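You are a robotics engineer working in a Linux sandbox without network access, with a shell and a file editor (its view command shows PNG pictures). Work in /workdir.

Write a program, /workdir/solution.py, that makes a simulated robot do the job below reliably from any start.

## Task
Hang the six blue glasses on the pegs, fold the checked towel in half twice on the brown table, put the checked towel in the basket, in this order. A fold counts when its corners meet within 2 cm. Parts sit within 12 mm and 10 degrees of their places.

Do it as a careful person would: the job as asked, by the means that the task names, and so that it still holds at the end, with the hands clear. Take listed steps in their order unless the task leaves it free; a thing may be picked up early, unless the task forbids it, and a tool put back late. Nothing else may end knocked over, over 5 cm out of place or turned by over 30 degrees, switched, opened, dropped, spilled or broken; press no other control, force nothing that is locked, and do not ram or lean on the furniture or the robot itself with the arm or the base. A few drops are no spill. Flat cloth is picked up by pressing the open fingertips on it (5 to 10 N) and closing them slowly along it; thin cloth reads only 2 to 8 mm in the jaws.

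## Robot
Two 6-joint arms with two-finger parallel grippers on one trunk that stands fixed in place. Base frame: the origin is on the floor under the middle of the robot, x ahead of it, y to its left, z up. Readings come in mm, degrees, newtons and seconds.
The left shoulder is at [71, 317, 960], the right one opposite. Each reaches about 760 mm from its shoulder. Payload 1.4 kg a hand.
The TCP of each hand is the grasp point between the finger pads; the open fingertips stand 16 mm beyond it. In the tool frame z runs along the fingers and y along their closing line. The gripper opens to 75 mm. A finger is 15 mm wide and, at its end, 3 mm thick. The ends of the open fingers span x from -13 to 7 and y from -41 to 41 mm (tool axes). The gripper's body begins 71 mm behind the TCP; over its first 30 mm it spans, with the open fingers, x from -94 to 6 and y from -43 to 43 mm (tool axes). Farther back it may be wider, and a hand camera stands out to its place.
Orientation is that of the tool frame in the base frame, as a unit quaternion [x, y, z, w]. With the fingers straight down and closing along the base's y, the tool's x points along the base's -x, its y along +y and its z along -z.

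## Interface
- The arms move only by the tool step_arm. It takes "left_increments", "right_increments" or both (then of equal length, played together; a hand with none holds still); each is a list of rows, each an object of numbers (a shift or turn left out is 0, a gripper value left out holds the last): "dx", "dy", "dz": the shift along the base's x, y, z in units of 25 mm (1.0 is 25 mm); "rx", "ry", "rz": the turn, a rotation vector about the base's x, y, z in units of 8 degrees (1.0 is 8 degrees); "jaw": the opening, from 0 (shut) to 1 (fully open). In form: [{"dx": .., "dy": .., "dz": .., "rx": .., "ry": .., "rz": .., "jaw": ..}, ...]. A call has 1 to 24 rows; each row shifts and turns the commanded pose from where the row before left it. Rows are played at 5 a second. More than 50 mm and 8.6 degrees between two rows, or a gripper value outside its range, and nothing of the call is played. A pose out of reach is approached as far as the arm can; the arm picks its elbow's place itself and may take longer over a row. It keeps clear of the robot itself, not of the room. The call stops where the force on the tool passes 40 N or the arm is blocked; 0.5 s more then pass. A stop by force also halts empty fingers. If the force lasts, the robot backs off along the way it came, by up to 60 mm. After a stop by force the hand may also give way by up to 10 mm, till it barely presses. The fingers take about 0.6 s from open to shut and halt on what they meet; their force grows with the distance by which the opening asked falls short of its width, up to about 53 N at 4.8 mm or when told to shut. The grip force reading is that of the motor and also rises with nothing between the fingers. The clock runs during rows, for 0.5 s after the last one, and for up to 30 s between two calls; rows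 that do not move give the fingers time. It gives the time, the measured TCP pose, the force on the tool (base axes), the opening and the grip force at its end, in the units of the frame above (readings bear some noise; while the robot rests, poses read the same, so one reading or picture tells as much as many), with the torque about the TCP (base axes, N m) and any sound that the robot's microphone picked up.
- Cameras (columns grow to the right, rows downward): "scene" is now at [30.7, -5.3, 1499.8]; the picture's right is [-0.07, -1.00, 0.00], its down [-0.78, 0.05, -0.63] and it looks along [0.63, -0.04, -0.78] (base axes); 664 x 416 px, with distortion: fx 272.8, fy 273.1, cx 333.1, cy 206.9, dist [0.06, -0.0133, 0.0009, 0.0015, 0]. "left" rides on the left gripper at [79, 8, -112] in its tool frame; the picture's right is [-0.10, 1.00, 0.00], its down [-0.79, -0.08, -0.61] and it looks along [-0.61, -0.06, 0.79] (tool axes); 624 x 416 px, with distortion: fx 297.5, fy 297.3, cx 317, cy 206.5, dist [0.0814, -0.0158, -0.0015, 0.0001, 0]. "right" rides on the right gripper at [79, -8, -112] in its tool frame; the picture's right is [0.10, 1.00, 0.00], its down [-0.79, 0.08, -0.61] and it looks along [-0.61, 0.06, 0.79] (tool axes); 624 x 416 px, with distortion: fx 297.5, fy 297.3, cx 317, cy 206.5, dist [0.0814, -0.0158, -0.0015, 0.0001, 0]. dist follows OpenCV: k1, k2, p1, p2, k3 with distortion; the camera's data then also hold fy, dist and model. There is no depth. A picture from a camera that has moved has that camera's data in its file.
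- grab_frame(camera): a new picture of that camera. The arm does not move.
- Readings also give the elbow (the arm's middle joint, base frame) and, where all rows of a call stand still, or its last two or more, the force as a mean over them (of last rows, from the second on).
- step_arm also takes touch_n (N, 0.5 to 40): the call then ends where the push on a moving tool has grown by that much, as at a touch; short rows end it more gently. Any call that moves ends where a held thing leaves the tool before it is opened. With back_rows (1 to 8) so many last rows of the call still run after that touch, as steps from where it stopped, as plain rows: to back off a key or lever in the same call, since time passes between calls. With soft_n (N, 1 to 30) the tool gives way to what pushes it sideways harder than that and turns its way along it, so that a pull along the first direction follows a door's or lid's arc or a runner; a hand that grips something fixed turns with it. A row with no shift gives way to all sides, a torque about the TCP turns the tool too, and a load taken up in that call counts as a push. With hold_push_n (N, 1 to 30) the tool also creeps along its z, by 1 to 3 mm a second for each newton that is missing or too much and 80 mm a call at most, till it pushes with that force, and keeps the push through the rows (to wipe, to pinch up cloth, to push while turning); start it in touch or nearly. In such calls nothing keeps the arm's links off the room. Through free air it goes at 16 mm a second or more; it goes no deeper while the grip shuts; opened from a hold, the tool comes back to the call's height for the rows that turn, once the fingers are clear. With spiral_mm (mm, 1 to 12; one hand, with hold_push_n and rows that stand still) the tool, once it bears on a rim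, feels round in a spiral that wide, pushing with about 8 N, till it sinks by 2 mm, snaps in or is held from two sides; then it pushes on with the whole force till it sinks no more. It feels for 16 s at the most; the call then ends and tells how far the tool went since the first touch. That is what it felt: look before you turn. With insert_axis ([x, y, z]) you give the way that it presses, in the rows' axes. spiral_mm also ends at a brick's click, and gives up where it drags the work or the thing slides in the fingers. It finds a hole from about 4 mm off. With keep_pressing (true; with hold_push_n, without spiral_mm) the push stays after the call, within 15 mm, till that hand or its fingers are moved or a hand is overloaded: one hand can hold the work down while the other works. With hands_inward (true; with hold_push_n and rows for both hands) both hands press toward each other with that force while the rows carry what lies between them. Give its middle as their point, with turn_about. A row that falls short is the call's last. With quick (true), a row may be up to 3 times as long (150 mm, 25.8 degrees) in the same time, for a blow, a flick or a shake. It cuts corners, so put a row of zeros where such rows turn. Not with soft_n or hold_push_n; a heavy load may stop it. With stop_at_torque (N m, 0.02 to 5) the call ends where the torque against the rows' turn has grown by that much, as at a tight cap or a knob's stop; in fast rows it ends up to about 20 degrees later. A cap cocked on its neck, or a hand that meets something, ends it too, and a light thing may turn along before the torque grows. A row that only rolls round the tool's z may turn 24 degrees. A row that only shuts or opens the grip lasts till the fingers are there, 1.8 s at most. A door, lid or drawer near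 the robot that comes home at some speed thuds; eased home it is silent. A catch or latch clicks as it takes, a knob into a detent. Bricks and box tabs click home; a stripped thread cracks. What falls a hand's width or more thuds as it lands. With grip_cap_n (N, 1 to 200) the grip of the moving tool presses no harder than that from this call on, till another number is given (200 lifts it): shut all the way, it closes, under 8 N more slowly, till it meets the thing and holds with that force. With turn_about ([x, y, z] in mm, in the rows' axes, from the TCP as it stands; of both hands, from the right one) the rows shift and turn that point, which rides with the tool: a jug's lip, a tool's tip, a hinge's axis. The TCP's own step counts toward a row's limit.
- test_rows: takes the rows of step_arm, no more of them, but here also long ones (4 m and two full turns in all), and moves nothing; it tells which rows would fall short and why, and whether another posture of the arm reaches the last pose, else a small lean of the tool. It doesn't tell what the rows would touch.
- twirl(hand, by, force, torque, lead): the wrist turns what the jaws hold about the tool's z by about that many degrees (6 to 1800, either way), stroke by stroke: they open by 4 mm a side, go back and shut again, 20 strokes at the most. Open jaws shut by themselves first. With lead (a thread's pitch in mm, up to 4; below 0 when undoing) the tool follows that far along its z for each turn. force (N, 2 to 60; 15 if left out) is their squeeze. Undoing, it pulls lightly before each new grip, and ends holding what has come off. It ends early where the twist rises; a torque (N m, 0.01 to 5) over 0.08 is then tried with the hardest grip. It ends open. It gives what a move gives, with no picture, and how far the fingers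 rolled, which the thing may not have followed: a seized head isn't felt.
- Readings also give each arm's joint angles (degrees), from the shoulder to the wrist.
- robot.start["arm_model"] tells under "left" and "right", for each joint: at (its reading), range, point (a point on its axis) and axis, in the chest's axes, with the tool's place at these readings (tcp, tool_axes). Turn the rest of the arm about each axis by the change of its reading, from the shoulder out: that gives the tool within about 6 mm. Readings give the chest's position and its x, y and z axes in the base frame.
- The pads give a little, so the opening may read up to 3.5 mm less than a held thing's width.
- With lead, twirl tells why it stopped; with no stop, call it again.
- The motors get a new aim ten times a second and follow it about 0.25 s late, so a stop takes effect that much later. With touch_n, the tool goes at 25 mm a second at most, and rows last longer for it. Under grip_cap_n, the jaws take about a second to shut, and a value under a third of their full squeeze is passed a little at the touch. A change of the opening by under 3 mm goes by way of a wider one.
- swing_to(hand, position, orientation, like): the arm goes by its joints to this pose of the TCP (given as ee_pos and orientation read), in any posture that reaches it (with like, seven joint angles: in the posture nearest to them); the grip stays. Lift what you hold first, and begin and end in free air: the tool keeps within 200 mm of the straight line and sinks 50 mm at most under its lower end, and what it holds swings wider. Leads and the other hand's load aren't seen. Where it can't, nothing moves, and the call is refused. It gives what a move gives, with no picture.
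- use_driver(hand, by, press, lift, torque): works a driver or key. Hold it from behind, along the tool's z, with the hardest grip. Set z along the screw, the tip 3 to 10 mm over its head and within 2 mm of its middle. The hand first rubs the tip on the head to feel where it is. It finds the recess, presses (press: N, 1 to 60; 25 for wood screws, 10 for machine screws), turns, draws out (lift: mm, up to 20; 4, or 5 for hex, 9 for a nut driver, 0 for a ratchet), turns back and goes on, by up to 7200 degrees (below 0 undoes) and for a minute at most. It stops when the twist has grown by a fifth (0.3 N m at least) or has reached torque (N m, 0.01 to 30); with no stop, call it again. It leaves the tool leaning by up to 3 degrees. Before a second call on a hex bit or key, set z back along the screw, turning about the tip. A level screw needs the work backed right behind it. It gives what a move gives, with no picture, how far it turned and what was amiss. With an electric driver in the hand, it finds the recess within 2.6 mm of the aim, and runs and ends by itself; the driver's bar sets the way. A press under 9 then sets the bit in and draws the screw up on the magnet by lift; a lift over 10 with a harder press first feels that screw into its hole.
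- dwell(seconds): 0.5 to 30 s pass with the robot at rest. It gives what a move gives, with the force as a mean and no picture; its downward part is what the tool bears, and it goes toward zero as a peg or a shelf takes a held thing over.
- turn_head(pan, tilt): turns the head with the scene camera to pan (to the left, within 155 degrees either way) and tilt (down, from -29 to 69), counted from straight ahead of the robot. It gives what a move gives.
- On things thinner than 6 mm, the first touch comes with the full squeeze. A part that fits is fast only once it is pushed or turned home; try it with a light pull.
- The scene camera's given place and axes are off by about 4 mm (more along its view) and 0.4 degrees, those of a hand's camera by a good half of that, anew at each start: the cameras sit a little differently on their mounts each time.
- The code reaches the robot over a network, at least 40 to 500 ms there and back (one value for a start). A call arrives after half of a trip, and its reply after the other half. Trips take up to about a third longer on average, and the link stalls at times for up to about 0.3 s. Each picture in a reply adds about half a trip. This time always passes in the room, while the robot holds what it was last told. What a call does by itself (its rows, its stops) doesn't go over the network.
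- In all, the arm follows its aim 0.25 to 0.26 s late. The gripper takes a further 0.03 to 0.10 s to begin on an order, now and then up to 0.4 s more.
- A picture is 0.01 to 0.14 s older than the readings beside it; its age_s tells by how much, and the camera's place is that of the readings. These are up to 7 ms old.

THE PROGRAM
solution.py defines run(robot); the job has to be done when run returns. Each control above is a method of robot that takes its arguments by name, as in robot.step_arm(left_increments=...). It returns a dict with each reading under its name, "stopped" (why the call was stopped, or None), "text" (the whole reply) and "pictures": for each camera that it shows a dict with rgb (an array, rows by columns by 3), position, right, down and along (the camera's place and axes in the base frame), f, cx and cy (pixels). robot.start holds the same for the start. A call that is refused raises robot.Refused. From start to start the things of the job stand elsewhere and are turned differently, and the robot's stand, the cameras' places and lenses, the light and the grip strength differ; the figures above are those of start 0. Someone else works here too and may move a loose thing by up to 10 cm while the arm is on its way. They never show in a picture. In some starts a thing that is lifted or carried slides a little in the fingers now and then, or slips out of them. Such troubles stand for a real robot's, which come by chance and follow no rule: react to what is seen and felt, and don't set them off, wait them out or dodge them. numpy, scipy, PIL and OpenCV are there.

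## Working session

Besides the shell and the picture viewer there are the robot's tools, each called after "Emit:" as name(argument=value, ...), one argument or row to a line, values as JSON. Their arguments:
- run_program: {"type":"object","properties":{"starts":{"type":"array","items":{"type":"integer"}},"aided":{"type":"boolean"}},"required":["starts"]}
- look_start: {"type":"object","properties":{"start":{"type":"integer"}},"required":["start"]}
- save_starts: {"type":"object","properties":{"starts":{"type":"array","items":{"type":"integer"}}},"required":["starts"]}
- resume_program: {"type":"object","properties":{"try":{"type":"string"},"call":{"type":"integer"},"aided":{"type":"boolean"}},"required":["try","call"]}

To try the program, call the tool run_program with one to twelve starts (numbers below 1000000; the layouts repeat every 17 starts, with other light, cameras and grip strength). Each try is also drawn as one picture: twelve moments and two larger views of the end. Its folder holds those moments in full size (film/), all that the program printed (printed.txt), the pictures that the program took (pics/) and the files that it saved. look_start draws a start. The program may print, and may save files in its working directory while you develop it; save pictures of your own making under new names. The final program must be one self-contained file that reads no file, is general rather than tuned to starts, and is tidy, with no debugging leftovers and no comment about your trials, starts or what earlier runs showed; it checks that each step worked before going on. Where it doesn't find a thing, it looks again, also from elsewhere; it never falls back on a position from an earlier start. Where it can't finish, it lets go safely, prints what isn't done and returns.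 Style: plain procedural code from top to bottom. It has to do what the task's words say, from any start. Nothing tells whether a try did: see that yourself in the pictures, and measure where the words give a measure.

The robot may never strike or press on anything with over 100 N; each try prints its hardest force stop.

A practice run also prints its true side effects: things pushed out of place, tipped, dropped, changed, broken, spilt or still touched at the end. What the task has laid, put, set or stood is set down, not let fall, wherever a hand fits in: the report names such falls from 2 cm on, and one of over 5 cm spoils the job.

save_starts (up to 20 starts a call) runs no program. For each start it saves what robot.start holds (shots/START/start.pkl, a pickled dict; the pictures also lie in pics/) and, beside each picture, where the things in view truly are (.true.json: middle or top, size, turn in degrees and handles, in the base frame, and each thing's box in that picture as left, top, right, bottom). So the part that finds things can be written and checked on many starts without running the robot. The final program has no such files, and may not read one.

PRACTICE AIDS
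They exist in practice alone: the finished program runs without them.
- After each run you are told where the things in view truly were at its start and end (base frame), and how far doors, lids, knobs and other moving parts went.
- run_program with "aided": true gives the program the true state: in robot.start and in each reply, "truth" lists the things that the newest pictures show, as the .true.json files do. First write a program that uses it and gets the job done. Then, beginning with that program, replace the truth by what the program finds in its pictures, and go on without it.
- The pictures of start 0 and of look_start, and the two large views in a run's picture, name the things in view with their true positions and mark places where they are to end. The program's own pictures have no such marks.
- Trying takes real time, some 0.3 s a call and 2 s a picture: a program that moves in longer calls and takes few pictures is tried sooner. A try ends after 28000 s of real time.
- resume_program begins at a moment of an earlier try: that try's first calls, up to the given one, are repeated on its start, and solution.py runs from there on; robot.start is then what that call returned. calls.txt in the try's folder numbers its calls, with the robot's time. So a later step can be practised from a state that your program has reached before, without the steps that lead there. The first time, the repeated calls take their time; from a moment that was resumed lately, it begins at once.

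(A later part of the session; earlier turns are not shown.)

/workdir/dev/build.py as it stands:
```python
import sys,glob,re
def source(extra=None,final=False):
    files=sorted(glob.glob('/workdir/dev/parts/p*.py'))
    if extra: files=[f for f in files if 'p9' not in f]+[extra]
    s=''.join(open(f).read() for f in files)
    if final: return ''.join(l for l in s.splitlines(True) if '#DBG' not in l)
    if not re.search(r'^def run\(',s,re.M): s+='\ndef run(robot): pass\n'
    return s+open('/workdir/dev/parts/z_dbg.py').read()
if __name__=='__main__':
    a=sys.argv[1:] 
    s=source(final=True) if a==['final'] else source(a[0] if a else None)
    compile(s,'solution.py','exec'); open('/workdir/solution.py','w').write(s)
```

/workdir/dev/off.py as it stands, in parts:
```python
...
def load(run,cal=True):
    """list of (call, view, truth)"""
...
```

View /workdir/dev/m1.png

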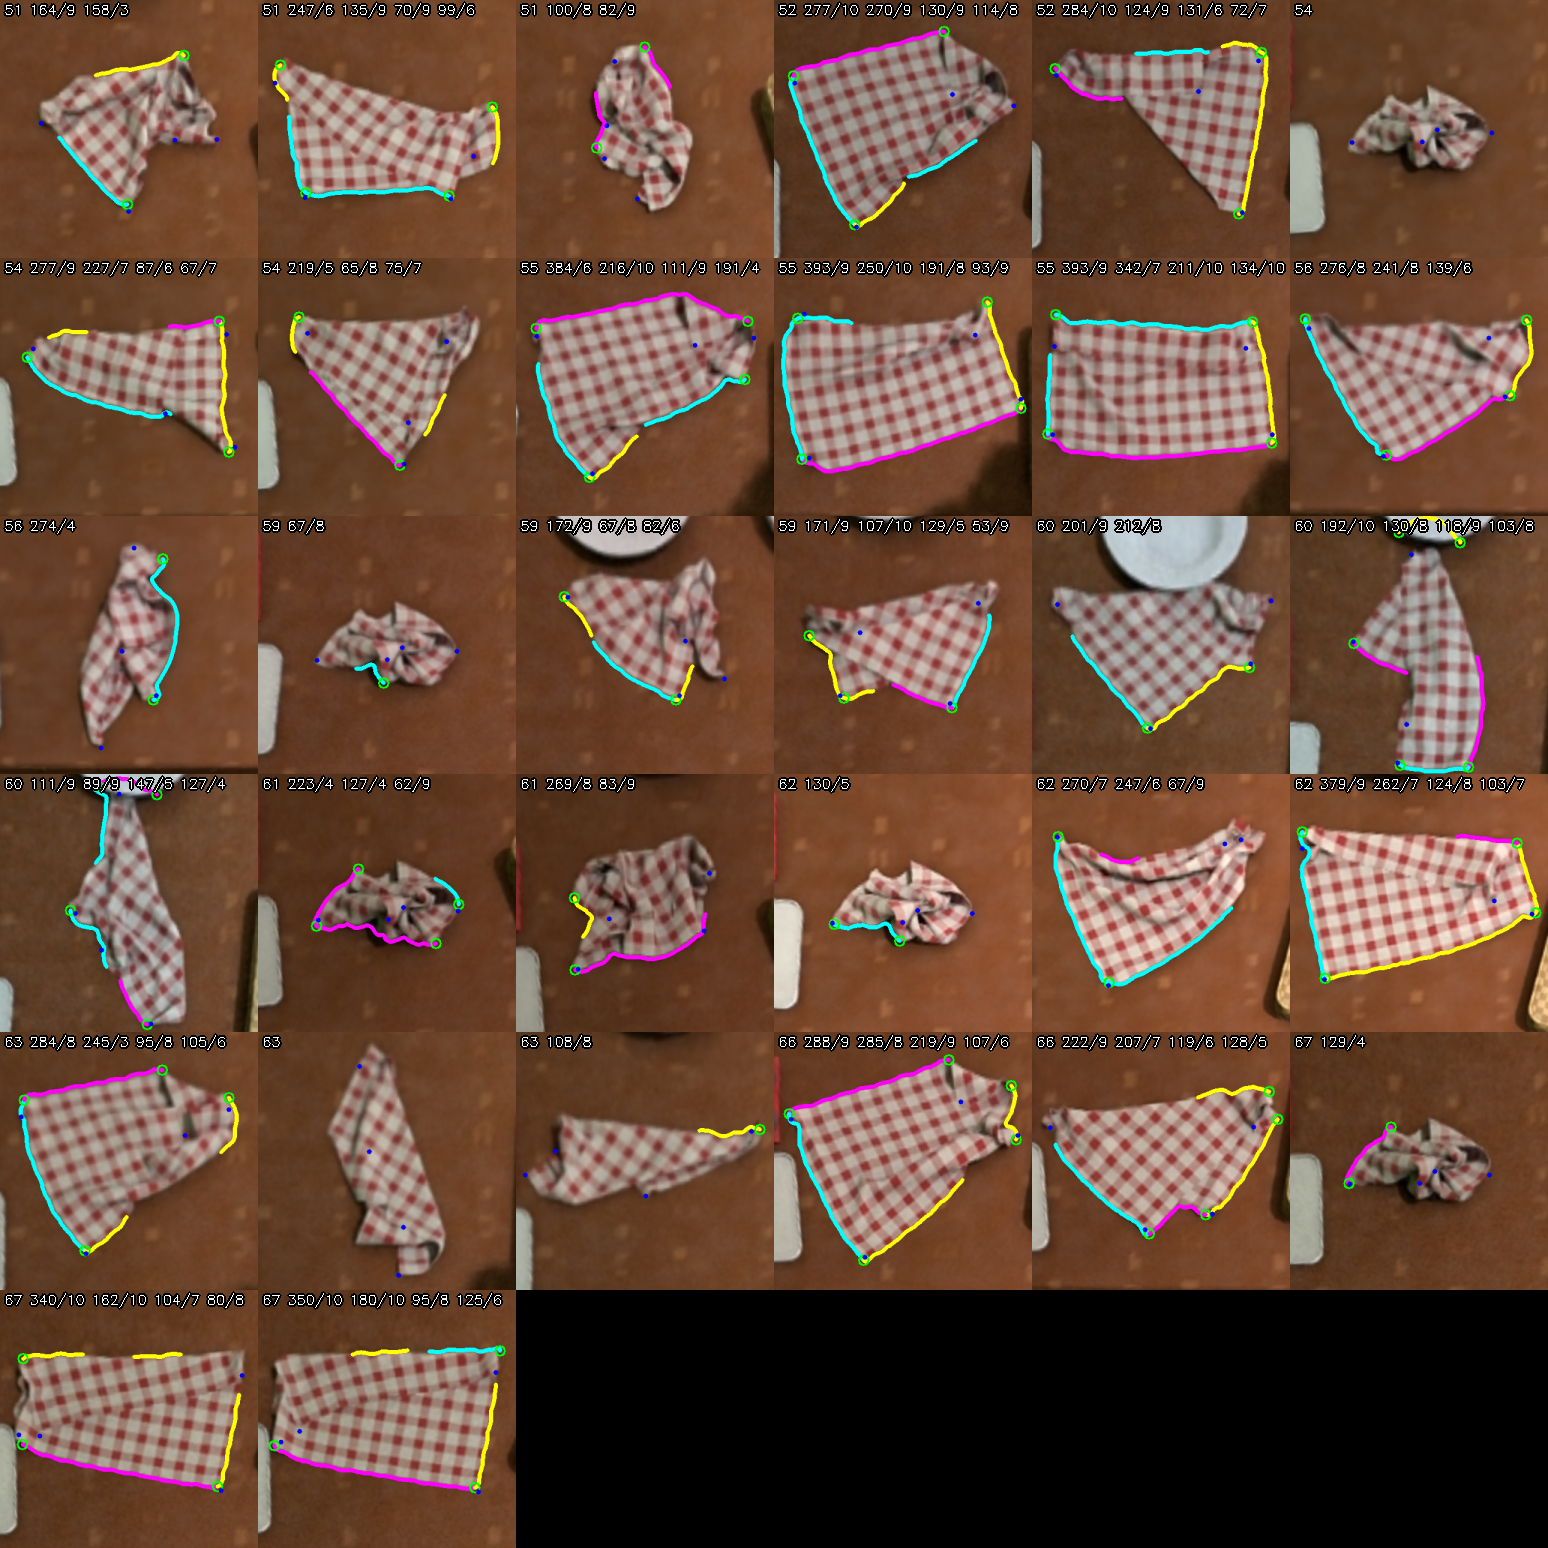

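```bash
cd /workdir/dev; python3 - <<'E'
import json,glob
for s in range(17):
    seen={}
    for f in glob.glob(f'/workdir/shots/{s}/**/*scene*.true.json',recursive=True):
        d=json.load(open(f)); d=d if isinstance(d,list) else d.get('things',d)
        out=[]
        for t in d:
            p=t.get('middle') or t.get('top'); sz=t.get('size')
            if p and sz and p[2]>740 and -200<p[1]<330 and p[0]<950 and t['name'] not in('blue glass','checked towel'): out.append((round(p[0]-max(sz[:2])/2),round(p[1]),t['name'][:9]))
        print(s,sorted(o for o in out if o[0]>560)[:3])
E
cat t_e7.py simbot.py | head -70
```

```text
3 []
4 []
5 []
10 []
import build,sys
_src=build.source; build.source=lambda *a,**k:_src('e7.py')
exec(open('simbot.py').read().replace('from off import *','exec(open("off.py").read())'))
dbg_call=lambda t:None
real_map=towel_map
def poly_map(poly,centre,half,cell):
    g=plan_grid(centre,half,cell); m=np.zeros(g.shape[:2],np.uint8); cv2.fillPoly(m,[(((np.array(poly)-g[0,0])/cell)[:,::-1]).round().astype(np.int32)],1)
    return SimpleNamespace(grid=g,cell=cell,mask=m>0,unknown=np.zeros(m.shape,bool))
def rect(a0,a1,b0,b1): return [on_site(a0,b0),on_site(a1,b0),on_site(a1,b1),on_site(a0,b1)]
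_dbg=dbg
def dbg(*a):
    if a[0] in('SHORT','site','pair','VARIANT') or str(a[0]).startswith('VAR'): print(*[np.round(x,1) if isinstance(x,float) else x for x in a])
for s in map(int,sys.argv[1:]):
    V=load(f'009_start{s}'); c=pickle.load(open(f'/workdir/runs/009_start{s}/mark_glasses.pkl','rb'))
    sc=[v for v in V if v['name']=='scene' and v['call']<=c[0]]; v=sc[-1]
    bot.stands=[]; loose,_=glass_scene(sc[1]); bot.tray_seen=np.mean(loose,0)[:2]; bot.stands=c[1]['stands']; bot.tray=None; print('==',s); choose_site(v)
    bot.dice=np.random.default_rng(1); bot.spy=False; bot.robot=Kin({}); _look=look; look=lambda c:v
    def home():
        for h in HANDS:
            a=bot.arm[h]; a.goal=inverse(h,ready_pose(h))[0]; a.sent=read_joints(a.goal,0,a.errors); a.aim=ready_pose(h); a.unsure=False
    def attempt(name,poly,f):
        global towel_map
        towel_map=real_map if poly is None else (lambda view,c,h,cell,z=0:poly_map(poly,c,h,cell))
        home(); t=time.time(); t1=bot.robot.t
        try: f(towel_map(v,on_site(150),345,1.5)); park(); print(' ',name,'cpu %.1f robot %.0f'%(time.time()-t,bot.robot.t-t1))
        except Miss as m: print(' ',name,'MISS',m)
    attempt('crumple',None,lambda t:spread_once(t,False))
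    attempt('one',None,lambda t:spread_once(t,True))
    attempt('lengthwise',rect(-10,345,-132,132),lambda t:spread_once(t,False))
    attempt('corners',rect(0,265,-180,180),lambda t:fold_corners(near_corners(t)))
    attempt('middles',rect(0,265,-180,180),lambda t:fold_middles(near_corners(t)))
    attempt('end',rect(0,130,-180,180),lambda t:fold_end(stack_corners(t)))
    attempt('along',rect(0,130,-180,180),lambda t:fold_centre(stack_corners(t),False))
    attempt('across',rect(0,130,-180,180),lambda t:fold_centre(stack_corners(t),True))
    attempt('b1',rect(0,130,-180,0),lambda t:into_basket(t,1))
    attempt('b2',rect(15,145,-125,50),lambda t:into_basket(t,-1))
    look=_look; towel_map=real_map
"""a kinematic stand-in for the robot: catches exceptions and unreachable poses offline"""
from off import *
import off
class Kin:
    Refused=RuntimeError
    def __init__(s,pics): s.pics=pics; s.w={h:75. for h in HANDS}; s.t=0; s.grip=3.
    def step_arm(s,**kw):
        r=dict(bot.now,stopped=None,text='')
        for h in HANDS:
            rows=kw.get(h+'_increments')
            if rows is None: continue
            for row in rows:
                assert np.linalg.norm([row[k] for k in('dx','dy','dz')])*25<=50 and np.linalg.norm([row[k] for k in('rx','ry','rz')])*8<=8.6,row
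                if 'jaw' in row: assert 0<=row['jaw']<=1; s.w[h]=max(row['jaw']*75,s.grip)
            a=bot.arm[h]; q=np.zeros(7); q[a.used]=a.sent+DROOP-FRICTION*a.side; r[h+'_joint angles']=q; r[h+'_width']=s.w[h]; n=len(rows)
        s.t+=0.2*n+0.5; r['clock']=round(s.t,1)
        c=clearance({h:bot.arm[h].aim for h in HANDS})
        if c<5: print('CLEARANCE',c,[bot.arm[h].aim[0] for h in HANDS])
        return r
    def grab_frame(s,camera): return dict(pictures={camera:s.pics[camera]})
```

```bash
cd /workdir/dev; ls; wc -l parts/* e7.py; cat build.py
```

```text
an1.py
an2.py
base.py
build.py
cl.py
col.py
col2.py
e1.py
e2.py
e3.py
e4.py
e4_.py
e5.py
e6.py
e7.py
f10.png
f3.png
f4.png
f5.png
fit1.pkl
fit1.py
fit2.py
fit3.py
fit4.py
fit5.py
gr.py
hem.pkl
m1.png
m2.png
mont.py
off.py
ov.py
parts
poses.pkl
reach.py
show.py
show2.py
show3.py
show4.py
show5.py
sil.py
simbot.py
t_c.py
t_cal.py
t_cal2.py
t_cal3.py
t_e7.py
t_ear.py
t_f.py
t_gl.py
t_hem.py
t_hem2.py
t_lane.py
t_lane2.py
t_lane3.py
t_lim.py
t_miss.py
t_pat.py
t_play.py
t_play2.py
t_r.py
t_sp.py
t_top.py
t_tw.py
t_two.py
t_x.py
t_y.py
  342 parts/p1_arm.py
  304 parts/p2_cam.py
  310 parts/p3_glass.py
  205 parts/p4_towel_see.py
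  355 parts/p5_towel_hold.py
   52 parts/z_dbg.py
  153 e7.py
 1721 total
import sys,glob,re
def source(extra=None,final=False):
    files=sorted(glob.glob('/workdir/dev/parts/p*.py'))
    if extra: files=[f for f in files if 'p9' not in f]+[extra]
    s=''.join(open(f).read() for f in files)
    if final: return ''.join(l for l in s.splitlines(True) if '#DBG' not in l)
    if not re.search(r'^def run\(',s,re.M): s+='\ndef run(robot): pass\n'
    return s+open('/workdir/dev/parts/z_dbg.py').read()
if __name__=='__main__':
    a=sys.argv[1:] 
    s=source(final=True) if a==['final'] else source(a[0] if a else None)
    compile(s,'solution.py','exec'); open('/workdir/solution.py','w').write(s)
```

```bash
cd /workdir/dev; cat parts/p1_arm.py
```

```text
"""Hang six glasses on their pegs, spread and fold the towel twice, lay it in the basket.

Lengths are in mm and angles in degrees, in the robot's base frame.
A pose is a pair (place of the fingertips, rotation matrix of the tool).
"""
import itertools
from types import SimpleNamespace

import cv2
import numpy as np
from scipy import ndimage as ndi
from scipy.optimize import minimize
from scipy.spatial.transform import Rotation

HANDS = ("left", "right")
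TABLE = 750.0
UP = np.array([0.0, 0.0, 1.0])
TIP = np.array([5.0, 0.0, 16.0])                            # fingertips in the tool frame
CAMERA = np.array([80.0, 0.0, -135.0])                      # a hand's camera, from the fingertips
FULL_JAW = 75.0
POSTURE = np.array([0.0, 30.0, 88.0, 38.0, 90.0, 0.0])      # usual joint angles at work
ELBOW_BEND = 31.0                                           # a straighter arm reads false forces
FRICTION = np.array([0.22, 1.0, 1.0, 0.98, 0.76, 0.85])     # how far each joint trails its aim
DROOP = np.array([0.0, -0.1, 0.2, 0.15, 0.1, 0.05])         # where it rests without friction
STIFFNESS = np.array([80.0, 80.0, 80.0, 10.0, 10.0, 10.0])  # N m per radian

bot = SimpleNamespace()


class Trouble(Exception):
    """A step cannot be finished."""


class Miss(Exception):
    """One attempt at a step went wrong; another may work."""


# ---------------------------------------------------------------- geometry

def unit(v):
    return np.asarray(v, float) / (np.linalg.norm(v) + 1e-12)


def dist(a, b):
    return float(np.linalg.norm(np.asarray(a, float) - b))


def at(xy, z):
    return np.array([xy[0], xy[1], z], float)


def heading(v):
    return float(np.degrees(np.arctan2(v[1], v[0])))


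def toward(angle):
    return np.array([np.cos(np.radians(angle)), np.sin(np.radians(angle))])


def wrap(angle, period=360.0):
    return (angle + period / 2) % period - period / 2


def turn(vector):
    """Rotation matrix of a rotation vector given in degrees."""
    return cv2.Rodrigues(np.radians(np.asarray(vector, float)))[0]


def turn_between(a, b):
    """Rotation vector, in degrees, that takes the axes a to the axes b."""
    return np.degrees(Rotation.from_matrix(b @ a.T).as_rotvec())


def tool(azimuth, tilt, roll=0.0):
    """Fingers that lean from straight down by tilt, toward azimuth."""
    return turn([0, 0, azimuth]) @ turn([0, 180 - tilt, 0]) @ turn([0, 0, roll])


# ---------------------------------------------------------------- kinematics

def read_arm_model(start, hand):
    model = start["arm_model"][hand]
    chest, axes = np.array(start["chest position"]), np.array(start["chest axes"]).T
    used = [i for i, (low, high) in enumerate(model["range"]) if high > low]
    tool_axes = Rotation.from_matrix(axes @ np.array(model["tool_axes"]).T).as_matrix()
    return SimpleNamespace(
        used=used, zero=np.array(model["at"])[used], range=np.array(model["range"])[used].T,
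        points=np.array(model["point"])[used] @ axes.T + chest,
        axes=np.array([unit(axes @ model["axis"][i]) for i in used]),
        tip=axes @ model["tcp"] + chest + tool_axes @ TIP, tool=tool_axes,
        side=np.zeros(6),       # which way each joint last turned, from -1 to 1
        errors=np.zeros(24))    # offset, gain and play of the joints, error of the camera's mount


def chain(hand, q):
    """Pose at the joint angles q, and a point and the axis of each joint."""
    arm = bot.arm[hand]
    R, shift, points, axes = np.eye(3), np.zeros(3), [], []
    for point, axis, angle in zip(arm.points, arm.axes, q - arm.zero):
        points.append(R @ point + shift)
        axes.append(R @ axis)
        step = turn(axis * angle)
        shift, R = shift + R @ (point - step @ point), R @ step
    return R @ arm.tip + shift, R @ arm.tool, np.array(points), np.array(axes)


def forward(hand, q):
    """Pose at the joint angles q, and the joints' Jacobian (per radian)."""
    tip, R, points, axes = chain(hand, q)
    return tip, R, np.c_[np.cross(axes, tip - points), axes].T


def arm_balls(hand, q):
    """Centres and radii of balls that cover an arm, its gripper's body and its camera."""
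    tip, R, points, _ = chain(hand, q)
    spine = [*points[1:5], tip - 135 * R[:, 2]]
    balls = [(a + (b - a) * s, 52) for a, b in zip(spine, spine[1:]) for s in np.linspace(0, 1, 6)]
    balls += [(tip + R @ offset, radius) for offset, radius in (
        ((-40, 25, -105), 42), ((-40, -25, -105), 42), ((-5, 0, -50), 28),
        ((40, 0, -150), 22), (CAMERA, 26))]
    return np.array([np.r_[centre, radius] for centre, radius in balls])


def true_joints(q, side, errors):
    """The angles at which the joints truly stand when they read q."""
    return q + errors[:6] + errors[6:12] * (q - POSTURE) / 50 - errors[12:18] * side


def read_joints(angles, side, errors):
    """What the joints read when they truly stand at these angles."""
    return POSTURE + (angles - true_joints(POSTURE, side, errors)) / (1 + errors[6:12] / 50)


def bearing(hand, p):
    return heading(np.asarray(p)[:2] - bot.arm[hand].points[0, :2])


def inverse(hand, pose, q=None, margin=3.0):
    """True joint angles for a pose, and by how much they fall short of it."""
    arm = bot.arm[hand]
    if q is None:
        q = np.r_[bearing(hand, pose[0]) * arm.axes[0, 2], POSTURE[1:]]
    low, high = true_joints(arm.range + [[margin], [-margin]], 0, arm.errors)
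    low[2] = ELBOW_BEND + 1.5 * margin
    weight = np.array([1, 1, 1, 150, 150, 150.0])
    for _ in range(40):
        p, R, J = forward(hand, q)
        miss = weight * np.r_[pose[0] - p, np.radians(turn_between(R, pose[1]))]
        if np.linalg.norm(miss) < 0.1:
            break
        J = J * weight[:, None]
        step = np.degrees(np.linalg.solve(J.T @ J + 50 * np.eye(6), J.T @ miss))
        stuck = ((q <= low) & (step < 0)) | ((q >= high) & (step > 0))
        if stuck.any():
            J[:, stuck] = 0
            step = np.degrees(np.linalg.solve(J.T @ J + 50 * np.eye(6), J.T @ miss))
        if np.abs(step).max() < 0.005:
            break
        q = np.clip(q + step * min(1.0, 20 / np.abs(step).max()), low, high)
    return q, float(np.linalg.norm(miss))


def reaches(hand, pose, margin=6.0):
    camera = pose[0] + pose[1] @ CAMERA
    return dist(camera[:2], bot.arm[hand].points[0, :2]) > 104 and inverse(hand, pose, margin=margin)[1] < 1


def leaned(hand, p, R):
    """The pose at p with the axes R, leaned outward or inward no more than the arm needs."""
    across = np.cross(at(toward(bearing(hand, p)), 0), UP)
    poses = [(np.asarray(p, float), turn(across * lean) @ R) for lean in
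             [*range(0, 80, 5), -8, -16, -24, -32]]
    return next((pose for pose in poses if reaches(hand, pose)), poses[9])


def clearance(poses):
    """The gap between the two arms at these poses."""
    a, b = (arm_balls(hand, inverse(hand, poses[hand])[0]) for hand in HANDS)
    return (np.linalg.norm(a[:, None, :3] - b[:, :3], axis=2) - a[:, 3:] - b[:, 3]).min()


def joints(hand):
    return np.array(bot.now[hand + "_joint angles"], float)[bot.arm[hand].used]


def angles(hand):
    return true_joints(joints(hand), bot.arm[hand].side, bot.arm[hand].errors)


def where(hand):
    """The true pose of a hand."""
    return forward(hand, angles(hand))[:2]


def width(hand):
    return bot.now[hand + "_width"]


# ---------------------------------------------------------------- motion

def connect(robot):
    bot.robot, bot.now = robot, robot.start
    bot.arm = {hand: read_arm_model(robot.start, hand) for hand in HANDS}
    bot.head_error = np.zeros(6)
    bot.balance = {}
    for hand in HANDS:
        restart_aim(hand, joints(hand), False)


def restart_aim(hand, sent, unsure):
    """Take the place where a hand stands as its aim; sent is what its motors were last told."""
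    arm = bot.arm[hand]
    arm.sent, arm.unsure, arm.goal = sent, unsure, angles(hand)
    arm.aim, arm.push = where(hand), np.zeros(3)


def send(targets, jaws=None, **options):
    """Play joint targets, one a row, as the shifts and turns that step_arm takes."""
    count = max(len(qs) for qs in targets.values())
    for first in range(0, count, 24):
        rows = {}
        for hand, qs in targets.items():
            arm = bot.arm[hand]
            poses = [forward(hand, q)[:2] for q in [arm.sent] + qs[first:first + 24]]
            arm.sent = qs[first:first + 24][-1]
            rows[hand + "_increments"] = []
            for i, ((p0, R0), (p1, R1)) in enumerate(zip(poses, poses[1:])):
                change = np.r_[(p1 - R1 @ TIP - p0 + R0 @ TIP) / 25, turn_between(R0, R1) / 8]
                row = dict(zip(("dx", "dy", "dz", "rx", "ry", "rz"), change.tolist()))
                if jaws and hand in jaws:
                    row["jaw"] = float(np.broadcast_to(jaws[hand], count)[first + i]) / FULL_JAW
                rows[hand + "_increments"].append(row)
        bot.now = bot.robot.step_arm(**rows, **options)
        dbg_call(targets)  #DBG
        if bot.now["stopped"] or "out of reach" in bot.now["text"]:
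            for hand in targets:
                restart_aim(hand, joints(hand), True)
            raise Miss(bot.now["stopped"] or "an arm fell short of its pose")


def spring(hand, q, force):
    """How far the aim of the soft joints must lie beyond q to press with this force."""
    return np.degrees(forward(hand, q)[2][:3].T @ force / 1000 / STIFFNESS)


def fit_rows(targets, jaws):
    """Put rows between those that shift or turn more than a row may."""
    count = len(next(iter(targets.values())))
    parts = np.ones(count, int)
    for hand, qs in targets.items():
        poses = [forward(hand, q)[:2] for q in [bot.arm[hand].sent] + qs]
        for i, ((p0, R0), (p1, R1)) in enumerate(zip(poses, poses[1:])):
            size = max(dist(p0, p1) / 45, np.linalg.norm(turn_between(R0, R1)) / 8.2)
            parts[i] = max(parts[i], int(size) + 1)
    for hand, qs in targets.items():
        before = [bot.arm[hand].sent] + qs
        targets[hand] = [a + (b - a) * (k + 1) / n
                         for a, b, n in zip(before, qs, parts) for k in range(n)]
    return targets, {hand: np.repeat(np.broadcast_to(jaw, count), parts)
                     for hand, jaw in (jaws or {}).items()}


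def follow(paths, jaws=None, push=None, **options):
    """Lead the hands along lists of poses, with the joints' friction made up for."""
    targets = {}
    for hand, path in paths.items():
        arm = bot.arm[hand]
        force = np.zeros(3) if push is None else np.asarray(push[hand], float)
        targets[hand] = []
        for i, pose in enumerate(path):
            q, short = inverse(hand, pose, arm.goal)
            if short > 5: dbg("SHORT", hand, pose[0], short, q)  #DBG
            arm.side = np.clip(arm.side + (q - arm.goal) / 0.3, -1, 1)
            share = min(1.0, (i + 1) / min(3, len(path)))
            sent = (read_joints(q, arm.side, arm.errors) + FRICTION * arm.side - DROOP
                    + spring(hand, q, arm.push + (force - arm.push) * share))
            targets[hand].append(np.clip(sent, arm.range[0] + 2.5, arm.range[1] - 2.5))
            arm.goal = q
        arm.aim, arm.push = path[-1], force
    send(*fit_rows(targets, jaws), **options)


def blend(a, b, share):
    return a[0] + (b[0] - a[0]) * share, turn(turn_between(a[1], b[1]) * share) @ a[1]


def travel(routes, step=35.0, jaws=None, rest=0, **options):
    """Move the hands together in straight legs through poses; step is the mm a row."""
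    paths = {hand: [] for hand in routes}
    for leg in range(len(next(iter(routes.values())))):
        ends = {hand: (paths[hand][-1] if leg else bot.arm[hand].aim, route[leg])
                for hand, route in routes.items()}
        count = int(max(max(dist(a[0], b[0]) / step,
                            np.linalg.norm(turn_between(a[1], b[1])) / 6.5)
                        for a, b in ends.values())) + 1
        for hand, (a, b) in ends.items():
            paths[hand] += [blend(a, b, (i + 1) / count) for i in range(count)]
    follow({hand: path + path[-1:] * rest for hand, path in paths.items()}, jaws, **options)


def go(hand, *route, jaw=None, **options):
    travel({hand: route}, jaws=None if jaw is None else {hand: jaw}, **options)


def raised(pose, by):
    return pose[0] + UP * by, pose[1]


def settle(hands, within=2.5, tries=2):
    """Nudge the joints that keep the hands off their aim."""
    for _ in range(tries):
        targets = {}
        for hand in hands:
            arm = bot.arm[hand]
            p, R, J = forward(hand, angles(hand))
            if dist(p, arm.aim[0]) < within and np.linalg.norm(turn_between(R, arm.aim[1])) < within:
                continue
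            miss, held = arm.goal - angles(hand), arm.sent + DROOP - joints(hand)
            onward = miss * arm.side > 0.5 * np.abs(miss)
            effect = np.radians(np.abs(miss)) * np.maximum(np.linalg.norm(J[:3], axis=0), 80)
            off = effect > np.where(onward, 0.8, 1.4)
            arm.side = np.where(off, np.sign(miss), arm.side)
            lead = np.where(onward, held, 0.8 * FRICTION * arm.side)
            sent = read_joints(arm.goal, arm.side, arm.errors) + lead - DROOP
            targets[hand] = [np.where(off, sent, arm.sent)] * 3
        if not targets:
            return
        send(*fit_rows(targets, None))


def set_jaws(jaws, rows=3):
    """Move the fingers evenly to these openings while the arms keep their aim and push."""
    steps = {hand: np.r_[np.clip(np.linspace(width(hand), jaw, rows + 1)[1:], 0, FULL_JAW), jaw]
             for hand, jaw in jaws.items()}
    # Rows that stand quite still would each wait for the fingers, so the wrist rolls a little.
    rolls = [np.r_[0, 0, 0, 0, 0, 0.3 * ((rows - row) % 2 if row < rows else 0)] for row in range(1, rows + 2)]
    send({hand: [bot.arm[hand].sent + roll for roll in rolls] for hand in jaws}, steps)


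def lag(hand):
    """How far a hand stands from its aim."""
    return where(hand)[0] - bot.arm[hand].aim[0]
```

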